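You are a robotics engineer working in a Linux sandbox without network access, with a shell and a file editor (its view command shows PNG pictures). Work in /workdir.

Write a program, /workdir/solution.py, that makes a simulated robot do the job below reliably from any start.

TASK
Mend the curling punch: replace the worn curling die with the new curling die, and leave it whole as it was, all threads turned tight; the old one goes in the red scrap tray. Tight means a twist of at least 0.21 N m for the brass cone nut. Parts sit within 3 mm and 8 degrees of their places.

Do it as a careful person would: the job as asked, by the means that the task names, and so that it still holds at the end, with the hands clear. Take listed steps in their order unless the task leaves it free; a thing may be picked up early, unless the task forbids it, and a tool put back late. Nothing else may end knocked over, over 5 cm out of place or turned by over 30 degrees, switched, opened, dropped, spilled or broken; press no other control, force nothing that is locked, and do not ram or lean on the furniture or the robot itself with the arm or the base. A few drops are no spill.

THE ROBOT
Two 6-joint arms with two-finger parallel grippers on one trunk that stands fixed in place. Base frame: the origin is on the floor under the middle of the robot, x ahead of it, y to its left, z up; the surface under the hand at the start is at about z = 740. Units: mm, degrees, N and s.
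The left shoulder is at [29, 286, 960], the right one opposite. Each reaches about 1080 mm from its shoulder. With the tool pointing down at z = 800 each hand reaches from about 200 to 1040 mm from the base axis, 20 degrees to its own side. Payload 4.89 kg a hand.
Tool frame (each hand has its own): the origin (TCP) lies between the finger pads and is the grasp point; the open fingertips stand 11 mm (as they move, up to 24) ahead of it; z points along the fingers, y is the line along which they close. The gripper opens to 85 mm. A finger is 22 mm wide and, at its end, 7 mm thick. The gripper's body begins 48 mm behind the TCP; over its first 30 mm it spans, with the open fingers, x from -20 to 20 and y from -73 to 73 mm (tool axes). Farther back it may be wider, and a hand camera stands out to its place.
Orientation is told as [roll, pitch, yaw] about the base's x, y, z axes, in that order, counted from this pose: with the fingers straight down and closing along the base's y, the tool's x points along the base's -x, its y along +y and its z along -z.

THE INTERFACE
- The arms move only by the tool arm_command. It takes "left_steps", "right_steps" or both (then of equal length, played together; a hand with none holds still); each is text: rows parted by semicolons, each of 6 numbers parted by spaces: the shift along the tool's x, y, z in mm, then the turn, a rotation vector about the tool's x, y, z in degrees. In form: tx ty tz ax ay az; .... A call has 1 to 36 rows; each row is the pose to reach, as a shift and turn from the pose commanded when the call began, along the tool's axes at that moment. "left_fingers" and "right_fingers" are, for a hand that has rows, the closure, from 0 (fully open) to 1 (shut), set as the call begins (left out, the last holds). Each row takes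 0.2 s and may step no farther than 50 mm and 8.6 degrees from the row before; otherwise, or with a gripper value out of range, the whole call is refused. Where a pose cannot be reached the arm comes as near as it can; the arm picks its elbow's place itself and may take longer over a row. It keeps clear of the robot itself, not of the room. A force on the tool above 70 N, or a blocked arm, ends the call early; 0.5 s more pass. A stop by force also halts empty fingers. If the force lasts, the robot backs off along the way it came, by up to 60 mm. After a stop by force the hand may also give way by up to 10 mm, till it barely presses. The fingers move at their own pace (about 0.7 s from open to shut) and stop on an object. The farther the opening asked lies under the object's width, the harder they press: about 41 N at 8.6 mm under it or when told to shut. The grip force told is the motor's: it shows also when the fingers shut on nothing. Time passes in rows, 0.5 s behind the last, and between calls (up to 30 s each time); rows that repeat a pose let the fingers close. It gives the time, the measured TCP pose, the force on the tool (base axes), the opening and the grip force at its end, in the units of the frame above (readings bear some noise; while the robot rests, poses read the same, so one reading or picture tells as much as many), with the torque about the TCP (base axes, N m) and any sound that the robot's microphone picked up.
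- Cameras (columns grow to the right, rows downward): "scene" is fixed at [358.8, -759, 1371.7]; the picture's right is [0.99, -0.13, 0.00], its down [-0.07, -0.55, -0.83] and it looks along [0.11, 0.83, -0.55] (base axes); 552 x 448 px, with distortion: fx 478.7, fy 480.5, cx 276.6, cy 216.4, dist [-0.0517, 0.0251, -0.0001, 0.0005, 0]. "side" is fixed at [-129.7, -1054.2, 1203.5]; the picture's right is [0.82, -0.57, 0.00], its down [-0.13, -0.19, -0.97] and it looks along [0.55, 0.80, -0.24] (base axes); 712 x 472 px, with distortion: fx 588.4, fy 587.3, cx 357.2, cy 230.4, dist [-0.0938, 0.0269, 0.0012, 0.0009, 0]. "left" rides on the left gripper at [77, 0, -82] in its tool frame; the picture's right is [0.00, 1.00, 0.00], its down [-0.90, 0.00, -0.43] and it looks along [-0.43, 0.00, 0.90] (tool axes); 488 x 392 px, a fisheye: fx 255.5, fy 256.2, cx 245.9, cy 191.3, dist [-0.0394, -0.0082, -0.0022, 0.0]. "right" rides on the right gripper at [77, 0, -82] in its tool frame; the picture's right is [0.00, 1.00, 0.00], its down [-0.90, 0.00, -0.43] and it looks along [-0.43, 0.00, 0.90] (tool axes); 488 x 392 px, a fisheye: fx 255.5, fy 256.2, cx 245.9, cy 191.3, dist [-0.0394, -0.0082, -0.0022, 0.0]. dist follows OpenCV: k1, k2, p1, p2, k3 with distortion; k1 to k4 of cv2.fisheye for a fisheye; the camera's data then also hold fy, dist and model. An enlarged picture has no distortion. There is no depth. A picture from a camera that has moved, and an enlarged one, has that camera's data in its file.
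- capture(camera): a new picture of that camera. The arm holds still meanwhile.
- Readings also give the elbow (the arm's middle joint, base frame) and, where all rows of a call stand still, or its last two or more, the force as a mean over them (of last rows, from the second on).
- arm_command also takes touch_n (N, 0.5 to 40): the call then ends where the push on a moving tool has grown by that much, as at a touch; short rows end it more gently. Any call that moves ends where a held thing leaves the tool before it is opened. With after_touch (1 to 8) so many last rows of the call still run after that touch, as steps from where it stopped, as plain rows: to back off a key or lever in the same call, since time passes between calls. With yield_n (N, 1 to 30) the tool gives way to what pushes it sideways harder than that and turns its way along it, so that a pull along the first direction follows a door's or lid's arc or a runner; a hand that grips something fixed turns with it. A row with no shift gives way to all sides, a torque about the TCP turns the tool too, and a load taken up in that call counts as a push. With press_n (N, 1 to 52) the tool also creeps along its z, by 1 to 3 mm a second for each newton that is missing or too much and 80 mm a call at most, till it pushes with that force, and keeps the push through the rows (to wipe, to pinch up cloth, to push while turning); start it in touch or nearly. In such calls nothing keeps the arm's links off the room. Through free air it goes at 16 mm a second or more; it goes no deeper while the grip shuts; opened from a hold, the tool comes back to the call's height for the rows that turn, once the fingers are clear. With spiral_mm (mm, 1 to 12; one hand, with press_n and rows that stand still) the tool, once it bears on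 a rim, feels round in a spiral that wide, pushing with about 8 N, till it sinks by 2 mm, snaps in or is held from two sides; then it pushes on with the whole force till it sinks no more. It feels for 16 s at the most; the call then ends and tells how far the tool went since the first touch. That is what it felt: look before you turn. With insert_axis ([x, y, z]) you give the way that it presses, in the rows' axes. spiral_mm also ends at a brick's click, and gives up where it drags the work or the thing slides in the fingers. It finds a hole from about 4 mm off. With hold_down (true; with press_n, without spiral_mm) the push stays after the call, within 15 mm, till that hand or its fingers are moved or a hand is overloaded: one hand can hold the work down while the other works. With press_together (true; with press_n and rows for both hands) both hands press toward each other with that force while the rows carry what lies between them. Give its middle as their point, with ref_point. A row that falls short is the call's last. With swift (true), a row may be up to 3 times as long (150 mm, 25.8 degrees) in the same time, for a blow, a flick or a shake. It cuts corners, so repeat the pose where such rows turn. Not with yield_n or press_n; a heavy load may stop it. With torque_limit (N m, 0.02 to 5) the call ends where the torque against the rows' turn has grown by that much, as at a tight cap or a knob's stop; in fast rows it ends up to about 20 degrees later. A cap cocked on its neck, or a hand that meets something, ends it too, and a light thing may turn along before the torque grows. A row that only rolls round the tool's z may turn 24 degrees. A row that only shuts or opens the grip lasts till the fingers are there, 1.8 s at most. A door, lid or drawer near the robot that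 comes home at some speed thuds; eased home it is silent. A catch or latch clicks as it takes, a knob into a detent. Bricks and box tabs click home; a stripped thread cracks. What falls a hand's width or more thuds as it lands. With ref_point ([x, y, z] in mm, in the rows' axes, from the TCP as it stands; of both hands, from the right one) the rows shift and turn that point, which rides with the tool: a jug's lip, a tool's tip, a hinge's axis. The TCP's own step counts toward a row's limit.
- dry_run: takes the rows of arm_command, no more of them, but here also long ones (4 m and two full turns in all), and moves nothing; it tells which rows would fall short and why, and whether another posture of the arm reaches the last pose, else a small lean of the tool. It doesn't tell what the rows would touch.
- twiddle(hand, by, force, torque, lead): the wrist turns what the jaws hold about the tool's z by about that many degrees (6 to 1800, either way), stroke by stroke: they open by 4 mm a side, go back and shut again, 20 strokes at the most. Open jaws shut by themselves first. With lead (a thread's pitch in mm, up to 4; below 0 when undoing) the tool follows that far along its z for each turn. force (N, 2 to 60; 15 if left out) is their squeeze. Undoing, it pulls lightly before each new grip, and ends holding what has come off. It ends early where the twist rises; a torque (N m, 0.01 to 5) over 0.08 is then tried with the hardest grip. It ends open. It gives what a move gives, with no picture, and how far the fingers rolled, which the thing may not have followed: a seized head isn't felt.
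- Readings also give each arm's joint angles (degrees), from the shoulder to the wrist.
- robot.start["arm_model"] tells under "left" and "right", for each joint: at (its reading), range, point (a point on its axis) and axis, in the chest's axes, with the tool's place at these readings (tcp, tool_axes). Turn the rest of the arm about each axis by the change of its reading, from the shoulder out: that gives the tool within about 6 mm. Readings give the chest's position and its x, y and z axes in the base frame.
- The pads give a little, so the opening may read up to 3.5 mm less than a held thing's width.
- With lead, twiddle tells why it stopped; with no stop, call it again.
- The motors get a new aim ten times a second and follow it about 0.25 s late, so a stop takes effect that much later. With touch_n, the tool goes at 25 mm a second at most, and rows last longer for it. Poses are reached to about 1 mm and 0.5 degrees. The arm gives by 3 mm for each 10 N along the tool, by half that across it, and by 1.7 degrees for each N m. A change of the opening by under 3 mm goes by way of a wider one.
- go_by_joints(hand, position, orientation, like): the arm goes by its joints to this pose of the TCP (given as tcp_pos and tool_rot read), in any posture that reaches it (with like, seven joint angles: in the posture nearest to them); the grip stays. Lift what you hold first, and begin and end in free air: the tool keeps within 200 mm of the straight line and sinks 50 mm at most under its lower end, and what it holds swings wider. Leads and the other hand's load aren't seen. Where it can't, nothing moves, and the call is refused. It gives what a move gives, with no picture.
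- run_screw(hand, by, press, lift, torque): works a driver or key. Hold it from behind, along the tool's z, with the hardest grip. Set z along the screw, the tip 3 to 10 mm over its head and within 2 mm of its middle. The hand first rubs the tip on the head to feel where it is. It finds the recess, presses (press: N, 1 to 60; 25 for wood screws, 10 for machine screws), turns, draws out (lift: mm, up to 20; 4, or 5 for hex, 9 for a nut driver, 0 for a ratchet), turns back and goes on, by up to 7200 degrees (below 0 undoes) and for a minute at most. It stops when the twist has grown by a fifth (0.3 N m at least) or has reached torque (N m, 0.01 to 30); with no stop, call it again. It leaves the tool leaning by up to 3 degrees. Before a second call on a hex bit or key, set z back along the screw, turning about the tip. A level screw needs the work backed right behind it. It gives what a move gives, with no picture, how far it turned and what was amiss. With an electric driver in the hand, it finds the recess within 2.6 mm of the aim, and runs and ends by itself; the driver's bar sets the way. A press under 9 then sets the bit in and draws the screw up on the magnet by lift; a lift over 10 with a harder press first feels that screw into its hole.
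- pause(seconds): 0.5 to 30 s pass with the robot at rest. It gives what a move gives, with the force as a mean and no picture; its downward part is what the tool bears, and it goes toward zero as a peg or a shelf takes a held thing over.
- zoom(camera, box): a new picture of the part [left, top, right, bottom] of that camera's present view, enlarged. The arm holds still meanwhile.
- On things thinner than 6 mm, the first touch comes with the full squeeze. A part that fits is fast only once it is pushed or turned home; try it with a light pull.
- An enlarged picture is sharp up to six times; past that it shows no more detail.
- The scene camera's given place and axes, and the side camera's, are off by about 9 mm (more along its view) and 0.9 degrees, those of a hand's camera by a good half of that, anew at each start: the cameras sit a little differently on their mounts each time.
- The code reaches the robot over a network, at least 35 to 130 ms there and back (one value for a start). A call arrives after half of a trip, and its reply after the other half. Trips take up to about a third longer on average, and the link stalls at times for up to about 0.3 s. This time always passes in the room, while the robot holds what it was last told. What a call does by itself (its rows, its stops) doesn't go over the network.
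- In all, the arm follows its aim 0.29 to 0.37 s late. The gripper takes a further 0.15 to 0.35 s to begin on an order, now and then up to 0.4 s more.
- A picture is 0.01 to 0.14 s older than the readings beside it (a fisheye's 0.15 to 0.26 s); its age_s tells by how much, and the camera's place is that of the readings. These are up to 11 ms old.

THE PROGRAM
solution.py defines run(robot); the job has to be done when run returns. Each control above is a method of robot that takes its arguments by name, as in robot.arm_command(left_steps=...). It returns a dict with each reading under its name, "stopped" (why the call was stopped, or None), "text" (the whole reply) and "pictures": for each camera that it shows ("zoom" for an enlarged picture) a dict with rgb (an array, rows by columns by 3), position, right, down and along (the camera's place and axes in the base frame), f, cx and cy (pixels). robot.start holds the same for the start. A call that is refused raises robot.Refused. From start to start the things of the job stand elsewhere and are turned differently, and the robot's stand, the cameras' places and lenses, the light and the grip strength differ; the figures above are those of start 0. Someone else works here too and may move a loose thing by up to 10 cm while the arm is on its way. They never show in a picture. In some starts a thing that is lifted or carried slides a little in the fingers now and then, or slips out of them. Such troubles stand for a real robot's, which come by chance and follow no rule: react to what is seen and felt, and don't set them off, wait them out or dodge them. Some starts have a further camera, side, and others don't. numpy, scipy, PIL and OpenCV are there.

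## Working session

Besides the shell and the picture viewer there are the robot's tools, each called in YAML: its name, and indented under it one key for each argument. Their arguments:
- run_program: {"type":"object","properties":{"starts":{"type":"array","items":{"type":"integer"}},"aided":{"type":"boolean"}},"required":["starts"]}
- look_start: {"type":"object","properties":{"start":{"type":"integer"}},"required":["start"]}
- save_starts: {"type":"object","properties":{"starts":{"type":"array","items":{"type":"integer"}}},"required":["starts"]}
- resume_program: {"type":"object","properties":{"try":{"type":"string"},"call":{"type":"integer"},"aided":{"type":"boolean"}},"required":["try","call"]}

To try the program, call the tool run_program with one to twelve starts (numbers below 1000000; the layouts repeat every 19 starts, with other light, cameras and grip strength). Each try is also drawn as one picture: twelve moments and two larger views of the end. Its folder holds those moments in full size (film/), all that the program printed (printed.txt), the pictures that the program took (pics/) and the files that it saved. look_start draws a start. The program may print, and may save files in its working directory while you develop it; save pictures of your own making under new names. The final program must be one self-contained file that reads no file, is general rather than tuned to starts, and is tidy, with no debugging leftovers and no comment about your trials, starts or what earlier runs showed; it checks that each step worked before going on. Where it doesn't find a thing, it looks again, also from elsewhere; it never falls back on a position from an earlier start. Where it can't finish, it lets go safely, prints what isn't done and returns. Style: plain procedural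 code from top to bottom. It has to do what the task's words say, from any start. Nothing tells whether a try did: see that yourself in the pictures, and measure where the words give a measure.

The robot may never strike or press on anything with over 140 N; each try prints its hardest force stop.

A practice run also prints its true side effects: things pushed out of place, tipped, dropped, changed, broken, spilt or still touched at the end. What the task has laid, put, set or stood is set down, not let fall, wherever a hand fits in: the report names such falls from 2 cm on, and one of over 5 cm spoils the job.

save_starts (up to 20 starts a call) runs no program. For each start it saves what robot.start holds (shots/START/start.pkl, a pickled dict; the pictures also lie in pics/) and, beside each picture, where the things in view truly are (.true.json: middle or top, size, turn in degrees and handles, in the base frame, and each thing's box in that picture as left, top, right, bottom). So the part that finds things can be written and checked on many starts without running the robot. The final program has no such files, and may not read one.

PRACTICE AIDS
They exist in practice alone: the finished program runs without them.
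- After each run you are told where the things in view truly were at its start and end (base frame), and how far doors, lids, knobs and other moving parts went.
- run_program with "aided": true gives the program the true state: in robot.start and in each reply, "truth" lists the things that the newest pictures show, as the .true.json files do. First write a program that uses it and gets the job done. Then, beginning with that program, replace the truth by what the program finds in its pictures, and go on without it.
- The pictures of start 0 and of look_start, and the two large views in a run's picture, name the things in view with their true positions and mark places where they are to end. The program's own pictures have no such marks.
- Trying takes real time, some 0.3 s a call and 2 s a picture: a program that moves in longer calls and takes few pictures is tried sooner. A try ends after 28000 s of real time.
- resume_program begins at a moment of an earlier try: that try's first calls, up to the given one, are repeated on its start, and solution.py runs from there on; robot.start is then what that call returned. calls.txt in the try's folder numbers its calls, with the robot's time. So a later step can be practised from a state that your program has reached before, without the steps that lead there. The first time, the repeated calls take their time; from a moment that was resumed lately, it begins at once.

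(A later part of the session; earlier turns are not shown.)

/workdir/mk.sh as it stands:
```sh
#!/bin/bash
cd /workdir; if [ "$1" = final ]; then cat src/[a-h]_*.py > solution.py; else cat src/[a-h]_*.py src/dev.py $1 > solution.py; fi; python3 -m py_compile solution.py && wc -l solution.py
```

run_program:
  starts: [19,20,21,22,23,24,25,26,27,28,29,30]
  aided: true

```text
start 19: the program ran to its end; ended at 521 s after 299 calls; force stops 0; side effects: none; picture: runs/015_start19/film.png
truly, at the start (base frame, mm): new curling die middle [467.0, 134.0, 748.0], turned 66.0 degrees; nylon pilot cone middle [485.0, -90.0, 835.0], turned -90.0 degrees; brass cone nut middle [485.0, -90.0, 861.0], turned -90.0 degrees; worn curling die middle [485.0, -90.0, 810.0], turned -90.0 degrees; red scrap tray top [397.0, -187.0, 744.0], turned -59.0 degrees; brass ejector middle [579.0, 295.0, 774.0], turned -90.0 degrees; brass ejector middle [637.0, 295.0, 774.0], turned -90.0 degrees; curling punch leaflet middle [780.0, -32.0, 873.0], turned -81.0 degrees; brass ejector middle [695.0, 295.0, 774.0], turned -90.0 degrees; brass ejector middle [753.0, 295.0, 774.0], turned -90.0 degrees; five-cup stack middle [700.0, -480.0, 773.0], turned -140.0 degrees; nylon cup mould middle [595.0, 378.0, 764.0], turned -90.0 degrees; red scrap tray middle [397.0, -187.0, 751.0], turned -59.0 degrees
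truly, at the end (base frame, mm): new curling die middle [485.0, -90.0, 810.0], turned 91.0 degrees; nylon pilot cone middle [485.0, -90.0, 835.0], turned -75.0 degrees; brass cone nut middle [485.0, -90.0, 861.0], turned -89.0 degrees; worn curling die middle [398.0, -188.0, 752.0], turned -103.0 degrees; red scrap tray top [397.0, -187.0, 744.0], turned -59.0 degrees; nylon cup mould middle [595.0, 475.0, 764.0], turned -90.0 degrees; red scrap tray middle [397.0, -187.0, 751.0], turned -59.0 degrees; nylon cup mould middle [595.0, 378.0, 764.0], turned -90.0 degrees; curling punch leaflet middle [780.0, -32.0, 873.0], turned -81.0 degrees; brass ejector middle [579.0, 295.0, 774.0], turned -90.0 degrees; nylon cup mould middle [692.0, 475.0, 764.0], turned -90.0 degrees; brass ejector middle [637.0, 295.0, 774.0], turned -90.0 degrees
The punch is mended.
robot time 521.3 real 613

start 20: the program ran to its end; ended at 524 s after 297 calls; force stops 0; side effects: none; picture: runs/015_start20/film.png
truly, at the start (base frame, mm): new curling die middle [413.0, 49.0, 748.0], turned -65.0 degrees; nylon pilot cone middle [385.0, -90.0, 835.0], turned -90.0 degrees; brass cone nut middle [385.0, -90.0, 861.0], turned -90.0 degrees; worn curling die middle [385.0, -90.0, 810.0], turned -90.0 degrees; red scrap tray top [383.0, -218.0, 744.0], turned -75.0 degrees; curling punch leaflet middle [650.0, -49.0, 873.0], turned -98.0 degrees; five-cup stack middle [600.0, -480.0, 773.0], turned -140.0 degrees; five-cup stack middle [705.0, -470.0, 773.0], turned -90.0 degrees; brass ejector middle [537.0, 295.0, 774.0], turned -90.0 degrees; brass ejector middle [595.0, 295.0, 774.0], turned -90.0 degrees; brass ejector middle [479.0, 295.0, 774.0],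 turned -90.0 degrees; brass ejector middle [653.0, 295.0, 774.0], turned -90.0 degrees; five-cup stack middle [675.0, -565.0, 773.0], turned -15.0 degrees; five-cup stack middle [570.0, -575.0, 773.0], turned -70.0 degrees; brass ejector middle [711.0, 295.0, 774.0], turned -90.0 degrees; nylon cup mould middle [592.0, 378.0, 764.0], turned -90.0 degrees
truly, at the end (base frame, mm): new curling die middle [385.0, -90.0, 810.0], turned -88.0 degrees; nylon pilot cone middle [385.0, -90.0, 835.0], turned -91.0 degrees; brass cone nut middle [385.0, -90.0, 861.0], turned -59.0 degrees; worn curling die middle [383.0, -218.0, 752.0], turned -120.0 degrees; red scrap tray top [383.0, -218.0, 744.0], turned -75.0 degrees; nylon cup mould middle [495.0, 475.0, 764.0], turned -90.0 degrees; nylon cup mould middle [495.0, 378.0, 764.0], turned -90.0 degrees; nylon cup mould middle [592.0, 475.0, 764.0], turned -90.0 degrees; curling punch leaflet middle [650.0, -49.0, 873.0], turned -98.0 degrees; red scrap tray middle [383.0, -218.0, 751.0], turned -75.0 degrees; brass ejector middle [479.0, 295.0, 774.0], turned -90.0 degrees; brass ejector middle [537.0, 295.0, 774.0], turned -90.0 degrees; nylon cup mould middle [592.0, 378.0, 764.0], turned -90.0 degrees; brass ejector middle [595.0, 295.0, 774.0], turned -90.0 degrees; nylon cup mould middle [689.0, 475.0, 764.0], turned -90.0 degrees
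The punch is mended.
robot time 524.4 real 637

start 21: the program ran to its end; ended at 555 s after 316 calls; force stops 0; side effects: none; picture: runs/015_start21/film.png
truly, at the start (base frame, mm): new curling die middle [313.0, 177.0, 748.0], turned 102.0 degrees; nylon pilot cone middle [385.0, 60.0, 835.0], turned -90.0 degrees; brass cone nut middle [385.0, 60.0, 861.0], turned -90.0 degrees; worn curling die middle [385.0, 60.0, 810.0], turned -90.0 degrees; red scrap tray top [418.0, -40.0, 744.0], turned -106.0 degrees; brass ejector middle [537.0, 445.0, 774.0], turned -90.0 degrees; brass ejector middle [595.0, 445.0, 774.0], turned -90.0 degrees; brass ejector middle [479.0, 445.0, 774.0], turned -90.0 degrees; brass ejector middle [653.0, 445.0, 774.0], turned -90.0 degrees; brass ejector middle [711.0, 445.0, 774.0], turned -90.0 degrees; curling punch leaflet middle [635.0, 153.0, 873.0], turned -98.0 degrees; nylon cup mould middle [592.0, 528.0, 764.0], turned -90.0 degrees; nylon cup mould middle [495.0, 528.0, 764.0], turned -90.0 degrees; blue clamp bell middle [695.0, 524.0, 765.0], turned -90.0 degrees; red scrap tray middle [418.0, -40.0, 751.0], turned -106.0 degrees; five-cup stack middle [600.0, -330.0, 773.0], turned -140.0 degrees
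truly, at the end (base frame, mm): new curling die middle [385.0, 60.0, 810.0], turned 90.0 degrees; nylon pilot cone middle [385.0, 60.0, 835.0], turned -82.0 degrees; brass cone nut middle [385.0, 60.0, 861.0], turned 0.0 degrees; worn curling die middle [418.0, -40.0, 752.0], turned -63.0 degrees; red scrap tray top [418.0, -40.0, 744.0], turned -106.0 degrees; five-cup stack middle [570.0, -425.0, 773.0], turned -70.0 degrees; red scrap tray middle [418.0, -40.0, 751.0], turned -106.0 degrees; curling punch leaflet middle [635.0, 153.0, 873.0], turned -98.0 degrees; five-cup stack middle [600.0, -330.0, 773.0], turned -140.0 degrees; five-cup stack middle [675.0, -415.0, 773.0], turned -15.0 degrees
The punch is mended.
robot time 555.0 real 659

start 22: the program ran to its end; ended at 511 s after 297 calls; force stops 0; side effects: none; picture: runs/015_start22/film.png
truly, at the start (base frame, mm): new curling die middle [432.0, 70.0, 748.0], turned -169.0 degrees; nylon pilot cone middle [435.0, -40.0, 835.0], turned -90.0 degrees; brass cone nut middle [435.0, -40.0, 861.0], turned -90.0 degrees; worn curling die middle [435.0, -40.0, 810.0], turned -90.0 degrees; red scrap tray top [438.0, -169.0, 744.0], turned -87.0 degrees; five-cup stack middle [650.0, -430.0, 773.0], turned -140.0 degrees; curling punch leaflet middle [662.0, 15.0, 873.0], turned -86.0 degrees; five-cup stack middle [755.0, -420.0, 773.0], turned -90.0 degrees; five-cup stack middle [620.0, -525.0, 773.0], turned -70.0 degrees; five-cup stack middle [725.0, -515.0, 773.0], turned -15.0 degrees; brass ejector middle [587.0, 345.0, 774.0], turned -90.0 degrees; brass ejector middle [529.0, 345.0, 774.0], turned -90.0 degrees; brass ejector middle [645.0, 345.0, 774.0], turned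 -90.0 degrees; brass ejector middle [703.0, 345.0, 774.0], turned -90.0 degrees; brass ejector middle [761.0, 345.0, 774.0], turned -90.0 degrees; nylon cup mould middle [545.0, 428.0, 764.0], turned -90.0 degrees
truly, at the end (base frame, mm): new curling die middle [435.0, -40.0, 810.0], turned -150.0 degrees; nylon pilot cone middle [435.0, -40.0, 835.0], turned -96.0 degrees; brass cone nut middle [435.0, -40.0, 861.0], turned -58.0 degrees; worn curling die middle [439.0, -170.0, 752.0], turned -132.0 degrees; red scrap tray top [438.0, -169.0, 744.0], turned -87.0 degrees; nylon cup mould middle [545.0, 525.0, 764.0], turned -90.0 degrees; curling punch leaflet middle [662.0, 15.0, 873.0], turned -86.0 degrees; brass ejector middle [529.0, 345.0, 774.0], turned -90.0 degrees; nylon cup mould middle [545.0, 428.0, 764.0], turned -90.0 degrees; red scrap tray middle [438.0, -169.0, 751.0], turned -87.0 degrees; brass ejector middle [587.0, 345.0, 774.0], turned -90.0 degrees; nylon cup mould middle [642.0, 525.0, 764.0], turned -90.0 degrees; nylon cup mould middle [642.0, 428.0, 764.0], turned -90.0 degrees; brass ejector middle [645.0, 345.0, 774.0], turned -90.0 degrees
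The punch is mended.
robot time 511.3 real 673

start 23: the program ran to its end; ended at 235 s after 131 calls; force stops 0; side effects: none; picture: runs/015_start23/film.png
truly, at the start (base frame, mm): new curling die middle [872.0, 95.0, 748.0], turned 146.0 degrees; nylon pilot cone middle [668.0, -18.0, 835.0], turned -135.0 degrees; brass cone nut middle [668.0, -18.0, 861.0], turned -135.0 degrees; worn curling die middle [668.0, -18.0, 810.0], turned -135.0 degrees; red scrap tray top [626.0, -151.0, 744.0], turned -153.0 degrees; red scrap tray middle [626.0, -151.0, 751.0], turned -153.0 degrees; five-cup stack middle [544.0, -446.0, 773.0], turned 175.0 degrees
truly, at the end (base frame, mm): new curling die middle [872.0, 95.0, 748.0], turned 146.0 degrees; nylon pilot cone middle [668.0, -18.0, 835.0], turned -135.0 degrees; brass cone nut middle [795.0, 19.0, 749.0], turned -81.0 degrees; worn curling die middle [668.0, -18.0, 810.0], turned -135.0 degrees; red scrap tray top [626.0, -151.0, 744.0], turned -153.0 degrees; five-cup stack middle [456.0, -492.0, 773.0], turned -115.0 degrees; curling punch leaflet middle [890.0, -201.0, 873.0], turned -129.0 degrees; five-cup stack middle [537.0, -559.0, 773.0], turned -60.0 degrees; five-cup stack middle [544.0, -446.0, 773.0], turned 175.0 degrees; five-cup stack middle [626.0, -513.0, 773.0], turned -135.0 degrees; brass ejector middle [1007.0, 188.0, 774.0], turned -135.0 degrees; brass ejector middle [1048.0, 147.0, 774.0], turned -135.0 degrees; red scrap tray middle [626.0, -151.0, 751.0], turned -153.0 degrees; brass ejector middle [1089.0, 106.0, 774.0], turned -135.0 degrees; sleeving leaflet middle [572.0, -805.0, 873.0], turned -135.0 degrees
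Stopped: a move was cut short (out of reach). Not done: take_cone_off, scrap_worn_die, fit_new_die, fit_cone, fit_nut, survey.
robot time 234.5 real 308

start 24: the program ran to its end; ended at 529 s after 295 calls; force stops 0; side effects: none; picture: runs/015_start24/film.png
truly, at the start (base frame, mm): new curling die middle [532.0, 269.0, 748.0], turned 153.0 degrees; nylon pilot cone middle [435.0, 110.0, 835.0], turned -90.0 degrees; brass cone nut middle [435.0, 110.0, 861.0], turned -90.0 degrees; worn curling die middle [435.0, 110.0, 810.0], turned -90.0 degrees; red scrap tray top [468.0, -25.0, 744.0], turned -76.0 degrees; brass ejector middle [529.0, 495.0, 774.0], turned -90.0 degrees; brass ejector middle [587.0, 495.0, 774.0], turned -90.0 degrees; brass ejector middle [645.0, 495.0, 774.0], turned -90.0 degrees; brass ejector middle [703.0, 495.0, 774.0], turned -90.0 degrees; nylon cup mould middle [545.0, 578.0, 764.0], turned -90.0 degrees; curling punch leaflet middle [720.0, 188.0, 873.0], turned -93.0 degrees; red scrap tray middle [468.0, -25.0, 751.0], turned -76.0 degrees; nylon cup mould middle [642.0, 578.0, 764.0], turned -90.0 degrees; brass ejector middle [761.0, 495.0, 774.0], turned -90.0 degrees; nylon cup mould middle [545.0, 675.0, 764.0], turned -90.0 degrees; blue clamp bell middle [745.0, 574.0, 765.0], turned -90.0 degrees
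truly, at the end (base frame, mm): new curling die middle [435.0, 110.0, 810.0], turned 152.0 degrees; nylon pilot cone middle [435.0, 110.0, 835.0], turned -91.0 degrees; brass cone nut middle [435.0, 110.0, 861.0], turned -5.0 degrees; worn curling die middle [469.0, -26.0, 752.0], turned -120.0 degrees; red scrap tray top [468.0, -25.0, 744.0], turned -76.0 degrees; red scrap tray middle [468.0, -25.0, 751.0], turned -76.0 degrees; five-cup stack middle [620.0, -375.0, 773.0], turned -70.0 degrees; curling punch leaflet middle [720.0, 188.0, 873.0], turned -93.0 degrees
The punch is mended.
robot time 528.6 real 630

start 25: the program ran to its end; ended at 516 s after 297 calls; force stops 0; side effects: none; picture: runs/015_start25/film.png
truly, at the start (base frame, mm): new curling die middle [459.0, 305.0, 748.0], turned -168.0 degrees; nylon pilot cone middle [385.0, 110.0, 835.0], turned -90.0 degrees; brass cone nut middle [385.0, 110.0, 861.0], turned -90.0 degrees; worn curling die middle [385.0, 110.0, 810.0], turned -90.0 degrees; red scrap tray top [351.0, 2.0, 744.0], turned -54.0 degrees; brass ejector middle [479.0, 495.0, 774.0], turned -90.0 degrees; brass ejector middle [537.0, 495.0, 774.0], turned -90.0 degrees; brass ejector middle [595.0, 495.0, 774.0], turned -90.0 degrees; nylon cup mould middle [495.0, 578.0, 764.0], turned -90.0 degrees; brass ejector middle [653.0, 495.0, 774.0], turned -90.0 degrees; nylon cup mould middle [592.0, 578.0, 764.0], turned -90.0 degrees; curling punch leaflet middle [649.0, 232.0, 873.0], turned -95.0 degrees; brass ejector middle [711.0, 495.0, 774.0], turned -90.0 degrees; nylon cup mould middle [495.0, 675.0, 764.0], turned -90.0 degrees; blue clamp bell middle [695.0, 574.0, 765.0], turned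 -90.0 degrees; nylon cup mould middle [592.0, 675.0, 764.0], turned -90.0 degrees
truly, at the end (base frame, mm): new curling die middle [385.0, 110.0, 810.0], turned -149.0 degrees; nylon pilot cone middle [385.0, 110.0, 835.0], turned -90.0 degrees; brass cone nut middle [385.0, 110.0, 861.0], turned -1.0 degrees; worn curling die middle [352.0, 3.0, 752.0], turned -9.0 degrees; red scrap tray top [351.0, 2.0, 744.0], turned -54.0 degrees; five-cup stack middle [570.0, -375.0, 773.0], turned -70.0 degrees; red scrap tray middle [351.0, 2.0, 751.0], turned -54.0 degrees; curling punch leaflet middle [649.0, 232.0, 873.0], turned -95.0 degrees; five-cup stack middle [675.0, -365.0, 773.0], turned -15.0 degrees; five-cup stack middle [600.0, -280.0, 773.0], turned -140.0 degrees
The punch is mended.
robot time 516.2 real 618

start 26: the program ran to its end; ended at 524 s after 297 calls; force stops 0; side effects: none; picture: runs/015_start26/film.png
truly, at the start (base frame, mm): new curling die middle [331.0, 179.0, 748.0], turned -158.0 degrees; nylon pilot cone middle [385.0, 10.0, 835.0], turned -90.0 degrees; brass cone nut middle [385.0, 10.0, 861.0], turned -90.0 degrees; worn curling die middle [385.0, 10.0, 810.0], turned -90.0 degrees; red scrap tray top [352.0, -114.0, 744.0], turned -10.0 degrees; curling punch leaflet middle [625.0, 134.0, 873.0], turned -82.0 degrees; five-cup stack middle [600.0, -380.0, 773.0], turned -140.0 degrees; brass ejector middle [537.0, 395.0, 774.0], turned -90.0 degrees; brass ejector middle [479.0, 395.0, 774.0], turned -90.0 degrees; five-cup stack middle [705.0, -370.0, 773.0], turned -90.0 degrees; brass ejector middle [595.0, 395.0, 774.0], turned -90.0 degrees; brass ejector middle [653.0, 395.0,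 774.0], turned -90.0 degrees; red scrap tray middle [352.0, -114.0, 751.0], turned -10.0 degrees; five-cup stack middle [570.0, -475.0, 773.0], turned -70.0 degrees; five-cup stack middle [675.0, -465.0, 773.0], turned -15.0 degrees; nylon cup mould middle [495.0, 478.0, 764.0], turned -90.0 degrees
truly, at the end (base frame, mm): new curling die middle [385.0, 10.0, 810.0], turned -147.0 degrees; nylon pilot cone middle [385.0, 10.0, 835.0], turned -91.0 degrees; brass cone nut middle [385.0, 10.0, 861.0], turned 8.0 degrees; worn curling die middle [352.0, -114.0, 752.0], turned -54.0 degrees; red scrap tray top [352.0, -114.0, 744.0], turned -10.0 degrees; five-cup stack middle [570.0, -475.0, 773.0], turned -70.0 degrees; curling punch leaflet middle [625.0, 134.0, 873.0], turned -82.0 degrees; five-cup stack middle [600.0, -380.0, 773.0], turned -140.0 degrees; red scrap tray middle [352.0, -114.0, 751.0], turned -10.0 degrees; five-cup stack middle [675.0, -465.0, 773.0], turned -15.0 degrees
The punch is mended.
robot time 524.3 real 626

start 27: the program ran to its end; ended at 582 s after 314 calls; force stops 0; side effects: none; picture: runs/015_start27/film.png
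truly, at the start (base frame, mm): new curling die middle [415.0, 214.0, 748.0], turned 92.0 degrees; nylon pilot cone middle [435.0, 60.0, 835.0], turned -90.0 degrees; brass cone nut middle [435.0, 60.0, 861.0], turned -90.0 degrees; worn curling die middle [435.0, 60.0, 810.0], turned -90.0 degrees; red scrap tray top [504.0, -63.0, 744.0], turned -69.0 degrees; brass ejector middle [529.0, 445.0, 774.0], turned -90.0 degrees; brass ejector middle [587.0, 445.0, 774.0], turned -90.0 degrees; brass ejector middle [645.0, 445.0, 774.0], turned -90.0 degrees; red scrap tray middle [504.0, -63.0, 751.0], turned -69.0 degrees; five-cup stack middle [650.0, -330.0, 773.0], turned -140.0 degrees; brass ejector middle [703.0, 445.0, 774.0], turned -90.0 degrees; curling punch leaflet middle [709.0, 126.0, 873.0], turned -93.0 degrees; brass ejector middle [761.0, 445.0, 774.0], turned -90.0 degrees; nylon cup mould middle [545.0, 528.0, 764.0], turned -90.0 degrees; five-cup stack middle [755.0, -320.0, 773.0], turned -90.0 degrees; nylon cup mould middle [642.0, 528.0, 764.0], turned -90.0 degrees
truly, at the end (base frame, mm): new curling die middle [435.0, 60.0, 810.0], turned 94.0 degrees; nylon pilot cone middle [435.0, 60.0, 835.0], turned -91.0 degrees; brass cone nut middle [435.0, 60.0, 861.0], turned -1.0 degrees; worn curling die middle [505.0, -64.0, 752.0], turned -114.0 degrees; red scrap tray top [504.0, -63.0, 744.0], turned -69.0 degrees; five-cup stack middle [620.0, -425.0, 773.0], turned -70.0 degrees; red scrap tray middle [504.0, -63.0, 751.0], turned -69.0 degrees; curling punch leaflet middle [709.0, 126.0, 873.0], turned -93.0 degrees; five-cup stack middle [650.0, -330.0, 773.0], turned -140.0 degrees
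The punch is mended.
robot time 582.2 real 659

start 28: the program ran to its end; ended at 515 s after 295 calls; force stops 0; side effects: none; picture: runs/015_start28/film.png
truly, at the start (base frame, mm): new curling die middle [631.0, 40.0, 748.0], turned 98.0 degrees; nylon pilot cone middle [535.0, 60.0, 835.0], turned -90.0 degrees; brass cone nut middle [535.0, 60.0, 861.0], turned -90.0 degrees; worn curling die middle [535.0, 60.0, 810.0], turned -90.0 degrees; red scrap tray top [512.0, 166.0, 744.0], turned -20.0 degrees; brass ejector middle [629.0, 445.0, 774.0], turned -90.0 degrees; brass ejector middle [687.0, 445.0, 774.0], turned -90.0 degrees; brass ejector middle [745.0, 445.0, 774.0], turned -90.0 degrees; brass ejector middle [803.0, 445.0, 774.0], turned -90.0 degrees; nylon cup mould middle [645.0, 528.0, 764.0], turned -90.0 degrees; nylon cup mould middle [742.0, 528.0, 764.0], turned -90.0 degrees; brass ejector middle [861.0, 445.0, 774.0], turned -90.0 degrees; nylon cup mould middle [645.0, 625.0, 764.0], turned -90.0 degrees; blue clamp bell middle [845.0, 524.0, 765.0], turned -90.0 degrees; red scrap tray middle [512.0, 166.0, 751.0], turned -20.0 degrees; nylon cup mould middle [742.0, 625.0, 764.0], turned -90.0 degrees
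truly, at the end (base frame, mm): new curling die middle [535.0, 60.0, 810.0], turned 89.0 degrees; nylon pilot cone middle [535.0, 60.0, 835.0], turned -91.0 degrees; brass cone nut middle [535.0, 60.0, 861.0], turned -4.0 degrees; worn curling die middle [511.0, 166.0, 752.0], turned -156.0 degrees; red scrap tray top [512.0, 166.0, 744.0], turned -20.0 degrees; red scrap tray middle [512.0, 166.0, 751.0], turned -20.0 degrees; curling punch leaflet middle [820.0, 113.0, 873.0], turned -91.0 degrees; five-cup stack middle [720.0, -425.0, 773.0], turned -70.0 degrees
The punch is mended.
robot time 515.0 real 647

start 29: the program ran to its end; ended at 532 s after 311 calls; force stops 0; side effects: none; picture: runs/015_start29/film.png
truly, at the start (base frame, mm): new curling die middle [352.0, 67.0, 748.0], turned 67.0 degrees; nylon pilot cone middle [385.0, -90.0, 835.0], turned -90.0 degrees; brass cone nut middle [385.0, -90.0, 861.0], turned -90.0 degrees; worn curling die middle [385.0, -90.0, 810.0], turned -90.0 degrees; red scrap tray top [374.0, -198.0, 744.0], turned -90.0 degrees; five-cup stack middle [600.0, -480.0, 773.0], turned -140.0 degrees; five-cup stack middle [705.0, -470.0, 773.0], turned -90.0 degrees; curling punch leaflet middle [626.0, -50.0, 873.0], turned -91.0 degrees; five-cup stack middle [570.0, -575.0, 773.0], turned -70.0 degrees; five-cup stack middle [675.0, -565.0, 773.0], turned -15.0 degrees; brass ejector middle [537.0, 295.0, 774.0], turned -90.0 degrees; brass ejector middle [595.0, 295.0, 774.0], turned -90.0 degrees; brass ejector middle [479.0, 295.0, 774.0], turned -90.0 degrees; brass ejector middle [653.0, 295.0, 774.0], turned -90.0 degrees; brass ejector middle [711.0, 295.0, 774.0], turned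 -90.0 degrees; nylon cup mould middle [592.0, 378.0, 764.0], turned -90.0 degrees
truly, at the end (base frame, mm): new curling die middle [385.0, -90.0, 810.0], turned 89.0 degrees; nylon pilot cone middle [385.0, -90.0, 835.0], turned -91.0 degrees; brass cone nut middle [385.0, -90.0, 861.0], turned -65.0 degrees; worn curling die middle [374.0, -198.0, 752.0], turned -135.0 degrees; red scrap tray top [374.0, -198.0, 744.0], turned -90.0 degrees; nylon cup mould middle [495.0, 475.0, 764.0], turned -90.0 degrees; curling punch leaflet middle [626.0, -50.0, 873.0], turned -91.0 degrees; red scrap tray middle [374.0, -198.0, 751.0], turned -90.0 degrees; nylon cup mould middle [592.0, 475.0, 764.0], turned -90.0 degrees; nylon cup mould middle [495.0, 378.0, 764.0], turned -90.0 degrees; brass ejector middle [479.0, 295.0, 774.0], turned -90.0 degrees; brass ejector middle [537.0, 295.0, 774.0], turned -90.0 degrees; nylon cup mould middle [592.0, 378.0, 764.0], turned -90.0 degrees; brass ejector middle [595.0, 295.0, 774.0], turned -90.0 degrees; nylon cup mould middle [689.0, 475.0, 764.0], turned -90.0 degrees
The punch is mended.
robot time 532.4 real 692

start 30: the program ran to its end; ended at 512 s after 297 calls; force stops 0; side effects: none; picture: runs/015_start30/film.png
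truly, at the start (base frame, mm): new curling die middle [527.0, 197.0, 748.0], turned -134.0 degrees; nylon pilot cone middle [485.0, 110.0, 835.0], turned -90.0 degrees; brass cone nut middle [485.0, 110.0, 861.0], turned -90.0 degrees; worn curling die middle [485.0, 110.0, 810.0], turned -90.0 degrees; red scrap tray top [502.0, -11.0, 744.0], turned -73.0 degrees; brass ejector middle [579.0, 495.0, 774.0], turned -90.0 degrees; brass ejector middle [637.0, 495.0, 774.0], turned -90.0 degrees; brass ejector middle [695.0, 495.0, 774.0], turned -90.0 degrees; curling punch leaflet middle [707.0, 170.0, 873.0], turned -91.0 degrees; brass ejector middle [753.0, 495.0, 774.0], turned -90.0 degrees; five-cup stack middle [700.0, -280.0, 773.0], turned -140.0 degrees; brass ejector middle [811.0, 495.0, 774.0], turned -90.0 degrees; nylon cup mould middle [595.0, 578.0, 764.0], turned -90.0 degrees; red scrap tray middle [502.0, -11.0, 751.0], turned -73.0 degrees; nylon cup mould middle [692.0, 578.0, 764.0], turned -90.0 degrees; five-cup stack middle [670.0, -375.0, 773.0], turned -70.0 degrees
truly, at the end (base frame, mm): new curling die middle [485.0, 110.0, 810.0], turned -27.0 degrees; nylon pilot cone middle [485.0, 110.0, 835.0], turned -91.0 degrees; brass cone nut middle [485.0, 110.0, 861.0], turned -15.0 degrees; worn curling die middle [503.0, -12.0, 752.0], turned -117.0 degrees; red scrap tray top [502.0, -11.0, 744.0], turned -73.0 degrees; curling punch leaflet middle [707.0, 170.0, 873.0], turned -91.0 degrees; red scrap tray middle [502.0, -11.0, 751.0], turned -73.0 degrees; five-cup stack middle [670.0, -375.0, 773.0], turned -70.0 degrees
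The punch is mended.
robot time 511.5 real 618
```

```bash
cd /workdir && git add -A src mk.sh >/dev/null 2>&1; git commit -qm "ctx3 start" ; tail -7 runs/015_start23/log.txt | cut -c1-380; for d in runs/015_start*; do echo "== $d $(grep -c 'left the tool' $d/log.txt) $(grep -o 'heard: [a-z ]*' $d/log.txt | sort | uniq -c | tr '\n' ' ')"; grep "fit_held" $d/log.txt | sed -E 's/.*fit_held ([a-z]+) .*top=(.*) axes=(.*) spin.*match=(.*)/\1\2\3 \4/' | tr -d ' ' | tr '\n' ' '; echo; done
```

```text
#124 move<bring<set_down<put_on_bench t=222.8 p=[794.2, 19.1, 777.2] r=[-0.1, -0.4, -30.2] F=[-0.6, 0.0, -0.7] T=[0.02, 0.0, -0.02] w=30.9 g=41.8 
#125 move<bring<set_down<put_on_bench t=225.4 p=[794.4, 19.2, 768.4] r=[-0.1, -0.4, -30.2] F=[0.0, 0.2, -0.4] T=[-0.01, 0.0, 0.0] w=30.9 g=41.7 stopped in row 10 (left hand): TOUCH
#126 set_opening<release<set_down<put_on_bench t=227.0 p=[794.4, 19.2, 768.4] r=[-0.1, -0.4, -30.2] F=[0.2, 0.1, -0.2] T=[0.01, 0.01, -0.03] w=50.1 g=0.1 
#127 move<set_down<put_on_bench<carry t=229.0 p=[794.6, 20.0, 810.5] r=[-0.1, -0.4, -30.2] F=[0.3, -0.5, -1.1] T=[-0.04, 0.02, -0.04] w=50.1 g=0.1 
#129 zoom close_view<look_at<put_on_bench<carry new c 872 95 748 y146 t0 | nylon 668 -18 835 y-135 t0 | brass 795 19 749 y-81 t0 | worn  668 -18 810 y-135 t0 | red s 626 -151 751 y-153 t0
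   >> fit_upright brass cone nut top=[795.39, 18.42, 758.09] spin=0.00 match=0.64 
#130 move<travel<lookouts<survey t=232.9 p=[794.7, 20.0, 1095.8] r=[0.2, -0.2, -30.2] F=[-0.3, -0.3, 1.0] T=[-0.01, -0.01, 0.06] w=50.1 g=0.0 left hand out of reach, approached as far as the arm can: row 9 (row 9: joint 3 at its end (1 is at the shoulder); short by 10.0 mm and 0.0 degrees)
== runs/015_start19 0 
brass[-2.14,0.2,10.72][1.28,0.52]0.52 pilot[-0.08,0.25,-6.4][-0.35,0.18]0.69 worn[-0.77,0.21,8.11][-0.16,0.26]0.85 new[-0.86,0.14,8.04][-0.26,0.28]0.82 pilot[-0.04,0.17,0.4][-0.09,0.16]0.69 brass[-0.63,0.1,11.04][1.68,0.38]0.45 
== runs/015_start20 0 
brass[-0.79,0.13,8.85][4.43,0.14]0.59 pilot[0.63,0.05,-6.08][-0.1,0.03]0.68 worn[0.61,0.07,8.27][-0.11,-0.04]0.89 new[-0.49,0.11,8.63][-0.17,0.09]0.82 pilot[-0.4,0.14,-6.87][-0.01,0.09]0.64 brass[0.58,-0.0,10.13][-0.11,-0.13]0.44 
== runs/015_start21 1       1 heard: thud stopped in row  
brass[-1.99,-0.21,9.86][4.78,-0.23]0.59 pilot[-1.1,-0.41,-6.24][-0.02,-0.15]0.76 worn[-0.6,-0.16,9.55][-0.15,-0.19]0.89 new[-0.59,-0.08,9.43][-0.39,0.06]0.82 pilot[-0.74,-0.1,-7.49][-0.22,0.07]0.68 brass[-1.42,-0.18,11.62][0.88,-0.3]0.54 
== runs/015_start22 0 
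brass[-1.2,0.15,8.52][4.37,0.11]0.60 pilot[-0.41,0.23,-6.47][-0.02,-0.01]0.66 worn[0.1,0.27,8.31][0.0,-0.19]0.86 new[-0.86,0.15,9.11][-0.25,-0.16]0.72 pilot[-1.48,0.25,-6.89][0.23,0.31]0.62 brass[0.4,0.29,10.31][0.9,0.9]0.53 
== runs/015_start23 0 
brass[-2.59,0.06,10.94][-1.91,0.24]0.66 brass[-1.86,-0.05,11.04][-0.47,-0.03]0.58 
== runs/015_start24 0 
brass[-0.77,0.15,9.12][0.98,0.14]0.58 pilot[0.57,0.16,-7.22][0.17,-0.23]0.69 worn[0.98,0.23,8.42][0.09,0.12]0.85 new[-0.88,0.27,9.1][-0.27,-0.02]0.82 pilot[0.18,0.18,-6.63][-0.19,0.14]0.70 brass[-0.41,0.06,8.67][3.97,0.25]0.48 
== runs/015_start25 0 
brass[-1.63,0.3,9.08][5.77,0.35]0.59 pilot[0.21,0.25,-6.83][-0.27,0.13]0.72 worn[0.41,0.18,7.8][0.28,0.09]0.91 new[0.28,0.27,7.84][0.42,0.05]0.79 pilot[-0.08,0.42,-7.34][-0.32,-0.06]0.69 brass[-1.11,0.33,9.43][5.95,0.41]0.52 
== runs/015_start26 0 
brass[-1.32,0.34,9.17][4.73,0.56]0.48 pilot[0.44,0.25,-5.74][-0.24,-0.13]0.71 worn[-0.3,0.15,8.22][-0.02,0.15]0.92 new[-0.28,0.33,8.25][-0.02,-0.21]0.82 pilot[-0.42,0.28,-7.02][0.25,0.0]0.62 brass[-0.84,0.26,10.54][5.74,0.38]0.46 
== runs/015_start27 1 
brass[-1.5,0.29,9.41][-3.74,-0.31]0.57 pilot[-0.24,0.18,-6.57][0.29,-0.17]0.70 worn[0.37,0.42,8.85][0.18,0.36]0.80 new[-0.78,0.42,8.35][-0.09,0.18]0.84 pilot[0.88,0.32,-6.34][0.34,0.11]0.69 brass[-2.08,0.22,12.73][5.54,0.04]0.49 
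== runs/015_start28 0 
brass[-1.0,0.11,9.28][-2.21,-0.11]0.49 pilot[-0.57,0.1,-6.88][0.13,-0.08]0.68 worn[-0.5,0.07,8.17][-0.34,-0.09]0.89 new[-0.13,-0.13,8.33][0.11,-0.14]0.84 pilot[-0.52,0.37,-7.32][0.12,-0.0]0.67 brass[-0.95,0.24,9.77][-3.77,0.03]0.53 
== runs/015_start29 1 
brass[-1.01,-0.0,9.32][-0.79,-0.16]0.57 pilot[-0.28,0.18,-6.79][0.06,0.07]0.73 worn[-0.35,0.12,9.45][-0.07,0.26]0.89 new[-0.17,0.09,7.64][-0.18,-0.11]0.81 pilot[-0.75,0.25,-6.46][0.14,0.31]0.66 brass[-0.04,0.03,8.61][3.78,0.13]0.53 
== runs/015_start30 0 
brass[-2.63,-0.13,10.83][5.09,-0.28]0.58 pilot[-0.72,-0.42,-5.84][0.24,-0.07]0.77 worn[-0.24,-0.19,8.44][0.34,0.1]0.82 new[-0.46,-0.14,8.01][-0.02,0.02]0.92 pilot[-0.99,-0.27,-6.57][-0.26,0.14]0.71 brass[-1.47,-0.21,11.14][5.62,0.09]0.50 bash: git: command not found
```

```bash
cd /workdir && for s in 21 27 29; do echo "== $s"; grep -B3 -A14 "left the tool" runs/015_start$s/log.txt | cut -c1-215; done; grep -B2 -A8 "fit_held pilot" runs/015_start19/log.txt | tail -12 | cut -c1-200; grep -B4 -A12 "fit_held brass" runs/015_start23/log.txt | head -24 | cut -c1-200
```

```text
== 21
#113 move<lift<pick<carry t=205.2 p=[384.6, 59.4, 911.6] r=[0.0, 0.0, 0.1] F=[0.8, -0.3, -0.2] T=[0.02, 0.01, -0.02] w=44.1 g=38.4 
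   >> bare_spots pilot cone [[280.92, -32.22, 740.05], [264.92, 91.78, 740.05], [380.92, 271.78, 740.05], [444.92, 275.78, 740.05]] 
   >> clear_yaw [0.00, 0.00] 
#114 move<travel<put_on_bench<carry t=207.8 p=[279.7, -32.1, 911.5] r=[0.1, -0.1, 0.1] F=[0.2, -0.1, -0.7] T=[-0.02, 0.0, 0.03] w=0.0 g=31.1 heard: thud stopped in row 6 (left hand): the held thing left the tool
#116 set_opening<release<carry<take_cone_off t=211.0 p=[279.7, -32.1, 911.5] r=[0.1, -0.1, 0.1] F=[-0.5, -0.1, 0.9] T=[0.02, 0.03, -0.01] w=62.1 g=0.1 
#117 move<travel<pick<carry t=212.9 p=[384.1, 61.0, 912.2] r=[-0.1, 0.1, 0.1] F=[-0.4, -0.6, 0.3] T=[-0.01, 0.02, -0.01] w=62.1 g=0.0 
#119 zoom close_view<look_at<pick<carry new c 313 177 748 y102 t0 | nylon 294 -21 757 y-95 t0 | brass 421 174 749 y46 t0 | worn  385 60 810 y-90 t0 | red s 418 -40 751 y-106 t0
   >> fit_upright pilot cone top=[369.81, 59.66, 852.05] spin=0.00 match=0.00 
#120 move<travel<lookouts<part_places t=216.6 p=[387.3, 59.3, 1129.7] r=[0.0, 0.1, 0.1] F=[0.3, -0.4, -1.0] T=[-0.01, 0.0, 0.01] w=62.1 g=0.0 
#122 capture wide_view<lookouts<part_places<pick new c 313 177 748 y102 t0 | nylon 294 -21 757 y-95 t0 | brass 421 174 749 y46 t0 | worn  385 60 810 y-90 t0 | red s 418 -40 751 y-106 t0
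   >> part_guesses pilot cone [[292.92, -22.22, 774.05], [414.92, 167.78, 774.05], [294.92, 7.78, 774.05], [320.92, -10.22, 774.05]] 
   >> clear_yaw [0.00, 0.00] 
#123 move<travel<pick<carry t=220.4 p=[292.3, -20.9, 913.1] r=[0.0, 0.1, 0.1] F=[0.7, 0.6, -0.4] T=[0.0, 0.01, -0.02] w=62.1 g=0.1 
#125 zoom close_view<look_at<pick<carry new c 313 177 748 y102 t0 | nylon 294 -21 757 y-95 t0 | brass 421 174 749 y46 t0 | worn  385 60 810 y-90 t0 | red s 418 -40 751 y-106 t0
   >> fit_upright pilot cone top=[293.52, -20.77, 774.05] spin=0.00 match=0.95 
#126 move<travel<pick<carry t=223.4 p=[293.8, -21.0, 808.0] r=[0.0, 0.1, 0.1] F=[0.2, -0.8, 0.2] T=[0.0, 0.0, 0.01] w=62.1 g=0.1 
#128 zoom close_view<look_at<pick<carry new c 313 177 748 y102 t0 | nylon 294 -21 757 y-95 t0 | brass 421 174 749 y46 t0 | worn  385 60 810 y-90 t0 | red s 418 -40 751 y-106 t0
   >> fit_upright pilot cone top=[293.5, -20.76, 774.05] spin=0.00 match=0.87 
== 27
#165 move<pick<carry<fit_new_die t=296.1 p=[415.8, 215.0, 810.5] r=[-0.2, 0.1, -0.3] F=[0.2, 0.2, -0.2] T=[0.0, -0.02, -0.01] w=76.0 g=0.0 
#166 move<pick<carry<fit_new_die t=298.9 p=[415.7, 214.4, 763.9] r=[-0.2, 0.1, -0.3] F=[-0.3, -0.4, 0.3] T=[0.01, 0.02, 0.02] w=76.0 g=0.0 
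#167 set_opening<grip<pick<carry t=301.1 p=[415.6, 214.5, 764.0] r=[-0.1, 0.1, -0.3] F=[-0.2, 0.9, 1.2] T=[0.06, 0.0, 0.02] w=58.2 g=40.3 
#168 move<lift<pick<carry t=303.2 p=[414.6, 214.4, 853.1] r=[-0.1, 0.0, -0.3] F=[-0.6, 0.6, -0.4] T=[-0.01, -0.03, -0.03] w=0.0 g=32.3 stopped in row 8 (left hand): the held thing left the tool
#170 set_opening<release<carry<fit_new_die t=306.9 p=[414.8, 214.3, 852.7] r=[-0.1, 0.0, -0.3] F=[0.4, -0.1, -0.1] T=[0.02, 0.03, 0.01] w=76.3 g=0.0 
#171 move<travel<lookouts<part_places t=309.7 p=[416.2, 213.4, 1130.9] r=[-0.1, -0.1, -0.3] F=[0.2, 0.2, 0.0] T=[0.02, -0.01, -0.01] w=76.3 g=0.0 
#172 move<travel<lookouts<part_places t=311.9 p=[434.1, 59.7, 1129.6] r=[0.1, 0.0, 0.1] F=[-0.3, 1.0, -0.1] T=[-0.01, 0.0, -0.02] w=76.3 g=0.0 
#174 capture wide_view<lookouts<part_places<pick new c 414 215 748 y92 t0 | nylon 526 164 757 y-90 t0 | brass 350 -48 749 y29 t0 | worn  505 -64 752 y-114 t0 | red s 504 -63 751 y-69 t0
   >> part_guesses new die [[415.01, 214.19, 755.81], [619.01, -59.81, 755.81], [443.01, 228.19, 755.81], [433.01, 188.19, 755.81]] 
   >> clear_yaw [0.00, 0.00] 
#175 move<travel<pick<carry t=316.2 p=[415.3, 214.5, 911.1] r=[0.1, 0.0, 0.2] F=[0.4, 0.0, -0.5] T=[-0.02, -0.01, -0.01] w=76.3 g=0.0 
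#177 zoom close_view<look_at<pick<carry new c 414 215 748 y92 t0 | nylon 526 164 757 y-90 t0 | brass 350 -48 749 y29 t0 | worn  505 -64 752 y-114 t0 | red s 504 -63 751 y-69 t0
   >> fit_upright new die top=[414.26, 214.64, 755.81] spin=2.25 match=1.00 
#178 move<travel<pick<carry t=319.6 p=[413.4, 215.4, 810.2] r=[0.1, 0.0, 0.2] F=[-0.1, 0.3, 0.2] T=[0.02, -0.02, -0.02] w=76.3 g=0.1 
#180 zoom close_view<look_at<pick<carry new c 414 215 748 y92 t0 | nylon 526 164 757 y-90 t0 | brass 350 -48 749 y29 t0 | worn  505 -64 752 y-114 t0 | red s 504 -63 751 y-69 t0
   >> fit_upright new die top=[414.27, 214.69, 755.81] spin=2.18 match=0.98 
#181 move<pick<carry<fit_new_die t=322.6 p=[414.3, 215.2, 809.2] r=[0.1, 0.0, 0.2] F=[0.1, -0.3, 0.2] T=[0.0, 0.02, 0.0] w=76.3 g=0.1 
#182 move<pick<carry<fit_new_die t=325.3 p=[413.4, 214.6, 763.9] r=[0.1, 0.0, -0.3] F=[0.3, 0.1, 0.3] T=[0.01, 0.02, 0.0] w=76.3 g=0.1 
== 29
#166 move<pick<carry<fit_new_die t=279.3 p=[351.7, 66.3, 810.0] r=[0.0, 0.1, 0.1] F=[0.0, 0.2, -0.5] T=[0.04, -0.02, 0.01] w=76.1 g=0.0 
#167 move<pick<carry<fit_new_die t=281.9 p=[352.4, 65.8, 763.9] r=[0.0, 0.1, 0.1] F=[-0.6, -0.5, 0.2] T=[0.02, 0.0, 0.03] w=76.1 g=0.0 
#168 set_opening<grip<pick<carry t=284.0 p=[352.4, 65.9, 764.1] r=[-0.1, 0.1, 0.1] F=[0.5, -1.0, 0.3] T=[0.05, 0.02, -0.01] w=57.4 g=42.5 
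#169 move<lift<pick<carry t=286.8 p=[351.6, 66.5, 911.4] r=[0.2, -0.1, 0.1] F=[0.1, -0.8, 0.5] T=[0.01, -0.03, 0.03] w=0.2 g=30.3 stopped in row 10 (right hand): the held thing left the tool
#171 set_opening<release<carry<fit_new_die t=290.4 p=[351.6, 66.5, 911.3] r=[0.2, -0.1, 0.1] F=[-0.4, -0.2, -0.4] T=[0.03, 0.03, -0.01] w=76.0 g=0.1 
#172 move<travel<lookouts<part_places t=293.1 p=[383.8, -91.1, 1129.6] r=[0.2, -0.1, 0.1] F=[0.2, 0.2, -0.1] T=[-0.02, 0.0, 0.0] w=76.0 g=0.1 
#174 capture wide_view<lookouts<part_places<pick new c 351 76 748 y68 t0 | nylon 261 -102 757 y-90 t0 | brass 453 18 749 y-30 t0 | worn  374 -198 752 y-135 t0 | red s 374 -198 751 y-90 t0
   >> part_guesses new die [[350.81, 75.9, 756.06], [552.81, 141.9, 756.06], [542.81, -240.1, 756.06], [328.81, 97.9, 756.06]] 
   >> clear_yaw [-0.00, 0.00] 
#175 move<travel<pick<carry t=297.1 p=[351.8, 76.3, 912.0] r=[-0.1, -0.1, 0.1] F=[-0.3, 0.1, 0.6] T=[-0.02, 0.02, 0.0] w=76.0 g=0.0 
#177 zoom close_view<look_at<pick<carry new c 351 76 748 y68 t0 | nylon 261 -102 757 y-90 t0 | brass 453 18 749 y-30 t0 | worn  374 -198 752 y-135 t0 | red s 374 -198 751 y-90 t0
   >> fit_upright new die top=[350.92, 76.0, 756.06] spin=37.80 match=1.00 
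#178 move<travel<pick<carry t=300.3 p=[350.4, 76.1, 809.5] r=[-0.1, 0.0, 0.1] F=[0.0, -0.2, -0.5] T=[0.06, -0.02, -0.04] w=76.0 g=0.1 
#180 zoom close_view<look_at<pick<carry new c 351 76 748 y68 t0 | nylon 261 -102 757 y-90 t0 | brass 453 18 749 y-30 t0 | worn  374 -198 752 y-135 t0 | red s 374 -198 751 y-90 t0
   >> fit_upright new die top=[351.2, 76.23, 756.06] spin=37.73 match=0.99 
#181 move<pick<carry<fit_new_die t=303.1 p=[350.6, 76.6, 809.7] r=[-0.1, -0.1, 0.1] F=[-0.5, 0.3, 0.1] T=[-0.01, -0.04, -0.03] w=76.0 g=0.1 
#182 move<pick<carry<fit_new_die t=305.8 p=[351.2, 76.2, 763.2] r=[-0.1, -0.1, 0.1] F=[0.2, 0.1, -0.3] T=[-0.02, 0.02, -0.01] w=76.0 g=0.1 
#183 set_opening<grip<pick<carry t=307.9 p=[351.2, 76.1, 763.3] r=[-0.1, -0.1, 0.1] F=[-1.2, -0.9, 1.5] T=[0.0, 0.07, 0.01] w=57.6 g=42.4 
--
#195 move<travel<put_on_spindle<carry t=336.7 p=[485.0, -90.4, 912.6] r=[0.0, 0.1, -14.9] F=[0.3, 0.4, -0.6] T=[0.01, -0.02, 0.03] w=43.2 g=32.3 
#197 zoom close_view<look_in_hand<put_on_spindle<carry new c 485 -90 810 y91 t0 | nylon 485 -90 896 y-90 t0 | brass 483 28 749 y-69 t0 | worn  398 -188 752 y-103 t0 | red s 397 -187 751 y-59 t0
   >> fit_held pilot cone top=[-0.04, 0.17, 0.4] axes=[-0.09, 0.16] spin=0.00 match=0.69 
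#198 move<put_on_spindle<carry<fit_cone t=339.8 p=[484.5, -89.5, 911.8] r=[0.0, 0.1, -0.2] F=[0.1, 0.4, -0.2] T=[-0.02, 0.01, -0.01] w=43.2 g=31.5 
#199 move<bring<put_on_spindle<carry t=341.1 p=[484.6, -89.5, 909.9] r=[0.0, 0.1, -0.2] F=[0.5, 1.3, 0.0] T=[0.02, 0.01, -0.02] w=43.2 g=31.9 
#200 move<bring<put_on_spindle<carry t=348.1 p=[484.8, -89.9, 852.1] r=[0.0, 0.0, 0.3] F=[0.6, 0.1, -0.4] T=[-0.03, -0.02, -0.05] w=43.2 g=32.1 stopped in row 32 (right hand): TOUCH
#201 set_opening<release<put_on_spindle<carry t=349.4 p=[484.8, -89.9, 852.1] r=[0.0, 0.0, 0.3] F=[0.0, -0.7, -0.2] T=[0.03, -0.01, 0.02] w=61.8 g=0.0 
#202 move<put_on_spindle<carry<fit_cone t=351.8 p=[485.1, -89.9, 912.4] r=[0.0, 0.0, 0.3] F=[-0.2, -0.5, 0.1] T=[0.01, -0.02, 0.01] w=61.8 g=0.0 
#204 zoom close_view<look_at<put_on_spindle<carry new c 485 -90 810 y91 t0 | nylon 485 -90 835 y-75 t0 | brass 483 28 749 y-69 t0 | worn  398 -188 752 y-103 t0 | red s 397 -187 751 y-59 t0
   >> fit_upright pilot cone top=[484.28, -89.96, 851.95] spin=0.00 match=0.81 
#205 move<travel<lookouts<survey t=355.6 p=[484.9, -90.1, 1130.3] r=[0.0, 0.0, 0.3] F=[-0.4, 0.8, 1.4] T=[-0.02, 0.02, -0.03] w=61.8 g=0.3 
   >> clear_yaw [0.00, 0.00] 
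#92 move<travel<put_on_bench<carry t=177.2 p=[720.9, 94.4, 912.0] r=[-0.1, 0.1, 0.1] F=[0.2, -0.2, -1.4] T=[0.03, 0.01, -0.01] w=30.9 g=42.6 
#94 capture wide_view<put_on_bench<carry<take_nut_off new c 872 95 748 y146 t0 | nylon 668 -18 835 y-135 t0 | brass 722 94 894 y-20 t0 | worn  668 -18 810 y-135 t0 | red s 626 -151 751 y-153 t0
#95 zoom close_view<look_in_hand<put_on_bench<carry new c 872 95 748 y146 t0 | nylon 668 -18 835 y-135 t0 | brass 722 94 894 y-20 t0 | worn  668 -18 810 y-135 t0 | red s 626 -151 751 y-153 t0
   >> fit_held brass cone nut top=[-2.59, 0.06, 10.94] axes=[-1.91, 0.24] spin=0.00 match=0.66 
#96 move<bring<set_down<put_on_bench t=181.4 p=[717.2, 93.9, 798.7] r=[0.0, -2.1, 0.1] F=[0.7, -1.4, -0.7] T=[-0.02, 0.05, 0.03] w=30.9 g=42.6 
#97 move<bring<set_down<put_on_bench t=183.4 p=[717.1, 93.6, 776.0] r=[0.0, -2.1, 0.1] F=[-0.2, -0.3, -0.7] T=[-0.01, -0.03, 0.01] w=30.9 g=43.4 
#98 move<bring<set_down<put_on_bench t=186.0 p=[717.3, 94.0, 767.4] r=[0.0, -2.1, 0.1] F=[0.2, -1.2, 0.7] T=[0.0, 0.02, -0.01] w=30.9 g=43.1 stopped in row 9 (left hand): TOUCH
#99 set_opening<release<set_down<put_on_bench t=187.3 p=[717.3, 94.0, 767.4] r=[0.0, -2.1, 0.1] F=[-0.1, 0.0, 0.1] T=[0.01, 0.0, 0.03] w=49.8 g=0.2 
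#100 move<set_down<put_on_bench<carry t=189.3 p=[717.3, 94.2, 811.1] r=[-0.1, 0.0, 0.1] F=[-0.3, -0.1, 0.6] T=[0.02, 0.0, 0.0] w=49.8 g=0.0 
#102 zoom close_view<look_at<put_on_bench<carry new c 872 95 748 y146 t0 | nylon 668 -18 835 y-135 t0 | brass 718 94 749 y-20 t0 | worn  668 -18 810 y-135 t0 | red s 626 -151 751 y-153 t0
   >> fit_upright brass cone nut top=[718.82, 93.86, 758.09] spin=0.00 match=0.00 
   >> clear_yaw [0.00, 0.00] 
#103 move<travel<pick<carry t=192.5 p=[722.1, 94.2, 913.2] r=[-0.1, -0.1, 0.1] F=[0.8, 0.4, -0.4] T=[-0.02, -0.02, 0.0] w=49.8 g=0.0 
#105 zoom close_view<look_at<pick<carry new c 872 95 748 y146 t0 | nylon 668 -18 835 y-135 t0 | brass 718 94 749 y-20 t0 | worn  668 -18 810 y-135 t0 | red s 626 -151 751 y-153 t0
   >> fit_upright brass cone nut top=[718.73, 93.67, 758.09] spin=0.00 match=0.00 
#106 move<travel<lookouts<part_places t=196.4 p=[666.1, -18.0, 1131.2] r=[-0.1, -0.1, 0.1] F=[-0.1, -0.8, -0.1] T=[-0.02, 0.01, -0.02] w=49.8 g=0.0 
--
   >> clear_yaw [-30.00, 0.00] 
#119 move<travel<put_on_bench<carry t=216.5 p=[797.0, 17.6, 911.8] r=[0.2, 0.1, -29.8] F=[0.5, -0.2, -0.9] T=[-0.03, 0.0, -0.02] w=30.9 g=42.5 
#121 capture wide_view<put_on_bench<carry<take_nut_off new c 872 95 748 y146 t0 | nylon 668 -18 835 y-135 t0 | brass 798 17 893 y-80 t0 | worn  668 -18 810 y-135 t0 | red s 626 -151 751 y-153 t0
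#122 zoom close_view<look_in_hand<put_on_bench<carry new c 872 95 748 y146 t0 | nylon 668 -18 835 y-135 t0 | brass 798 17 893 y-80 t0 | worn  668 -18 810 y-135 t0 | red s 626 -151 751 y-153 t0
   >> fit_held brass cone nut top=[-1.86, -0.05, 11.04] axes=[-0.47, -0.03] spin=0.00 match=0.58 
#123 move<bring<set_down<put_on_bench t=220.6 p=[794.8, 20.0, 801.4] r=[-0.1, -0.4, -30.2] F=[-0.2, 0.1, -0.9] T=[0.0, -0.03, 0.02] w=30.9 g=42.0 
```

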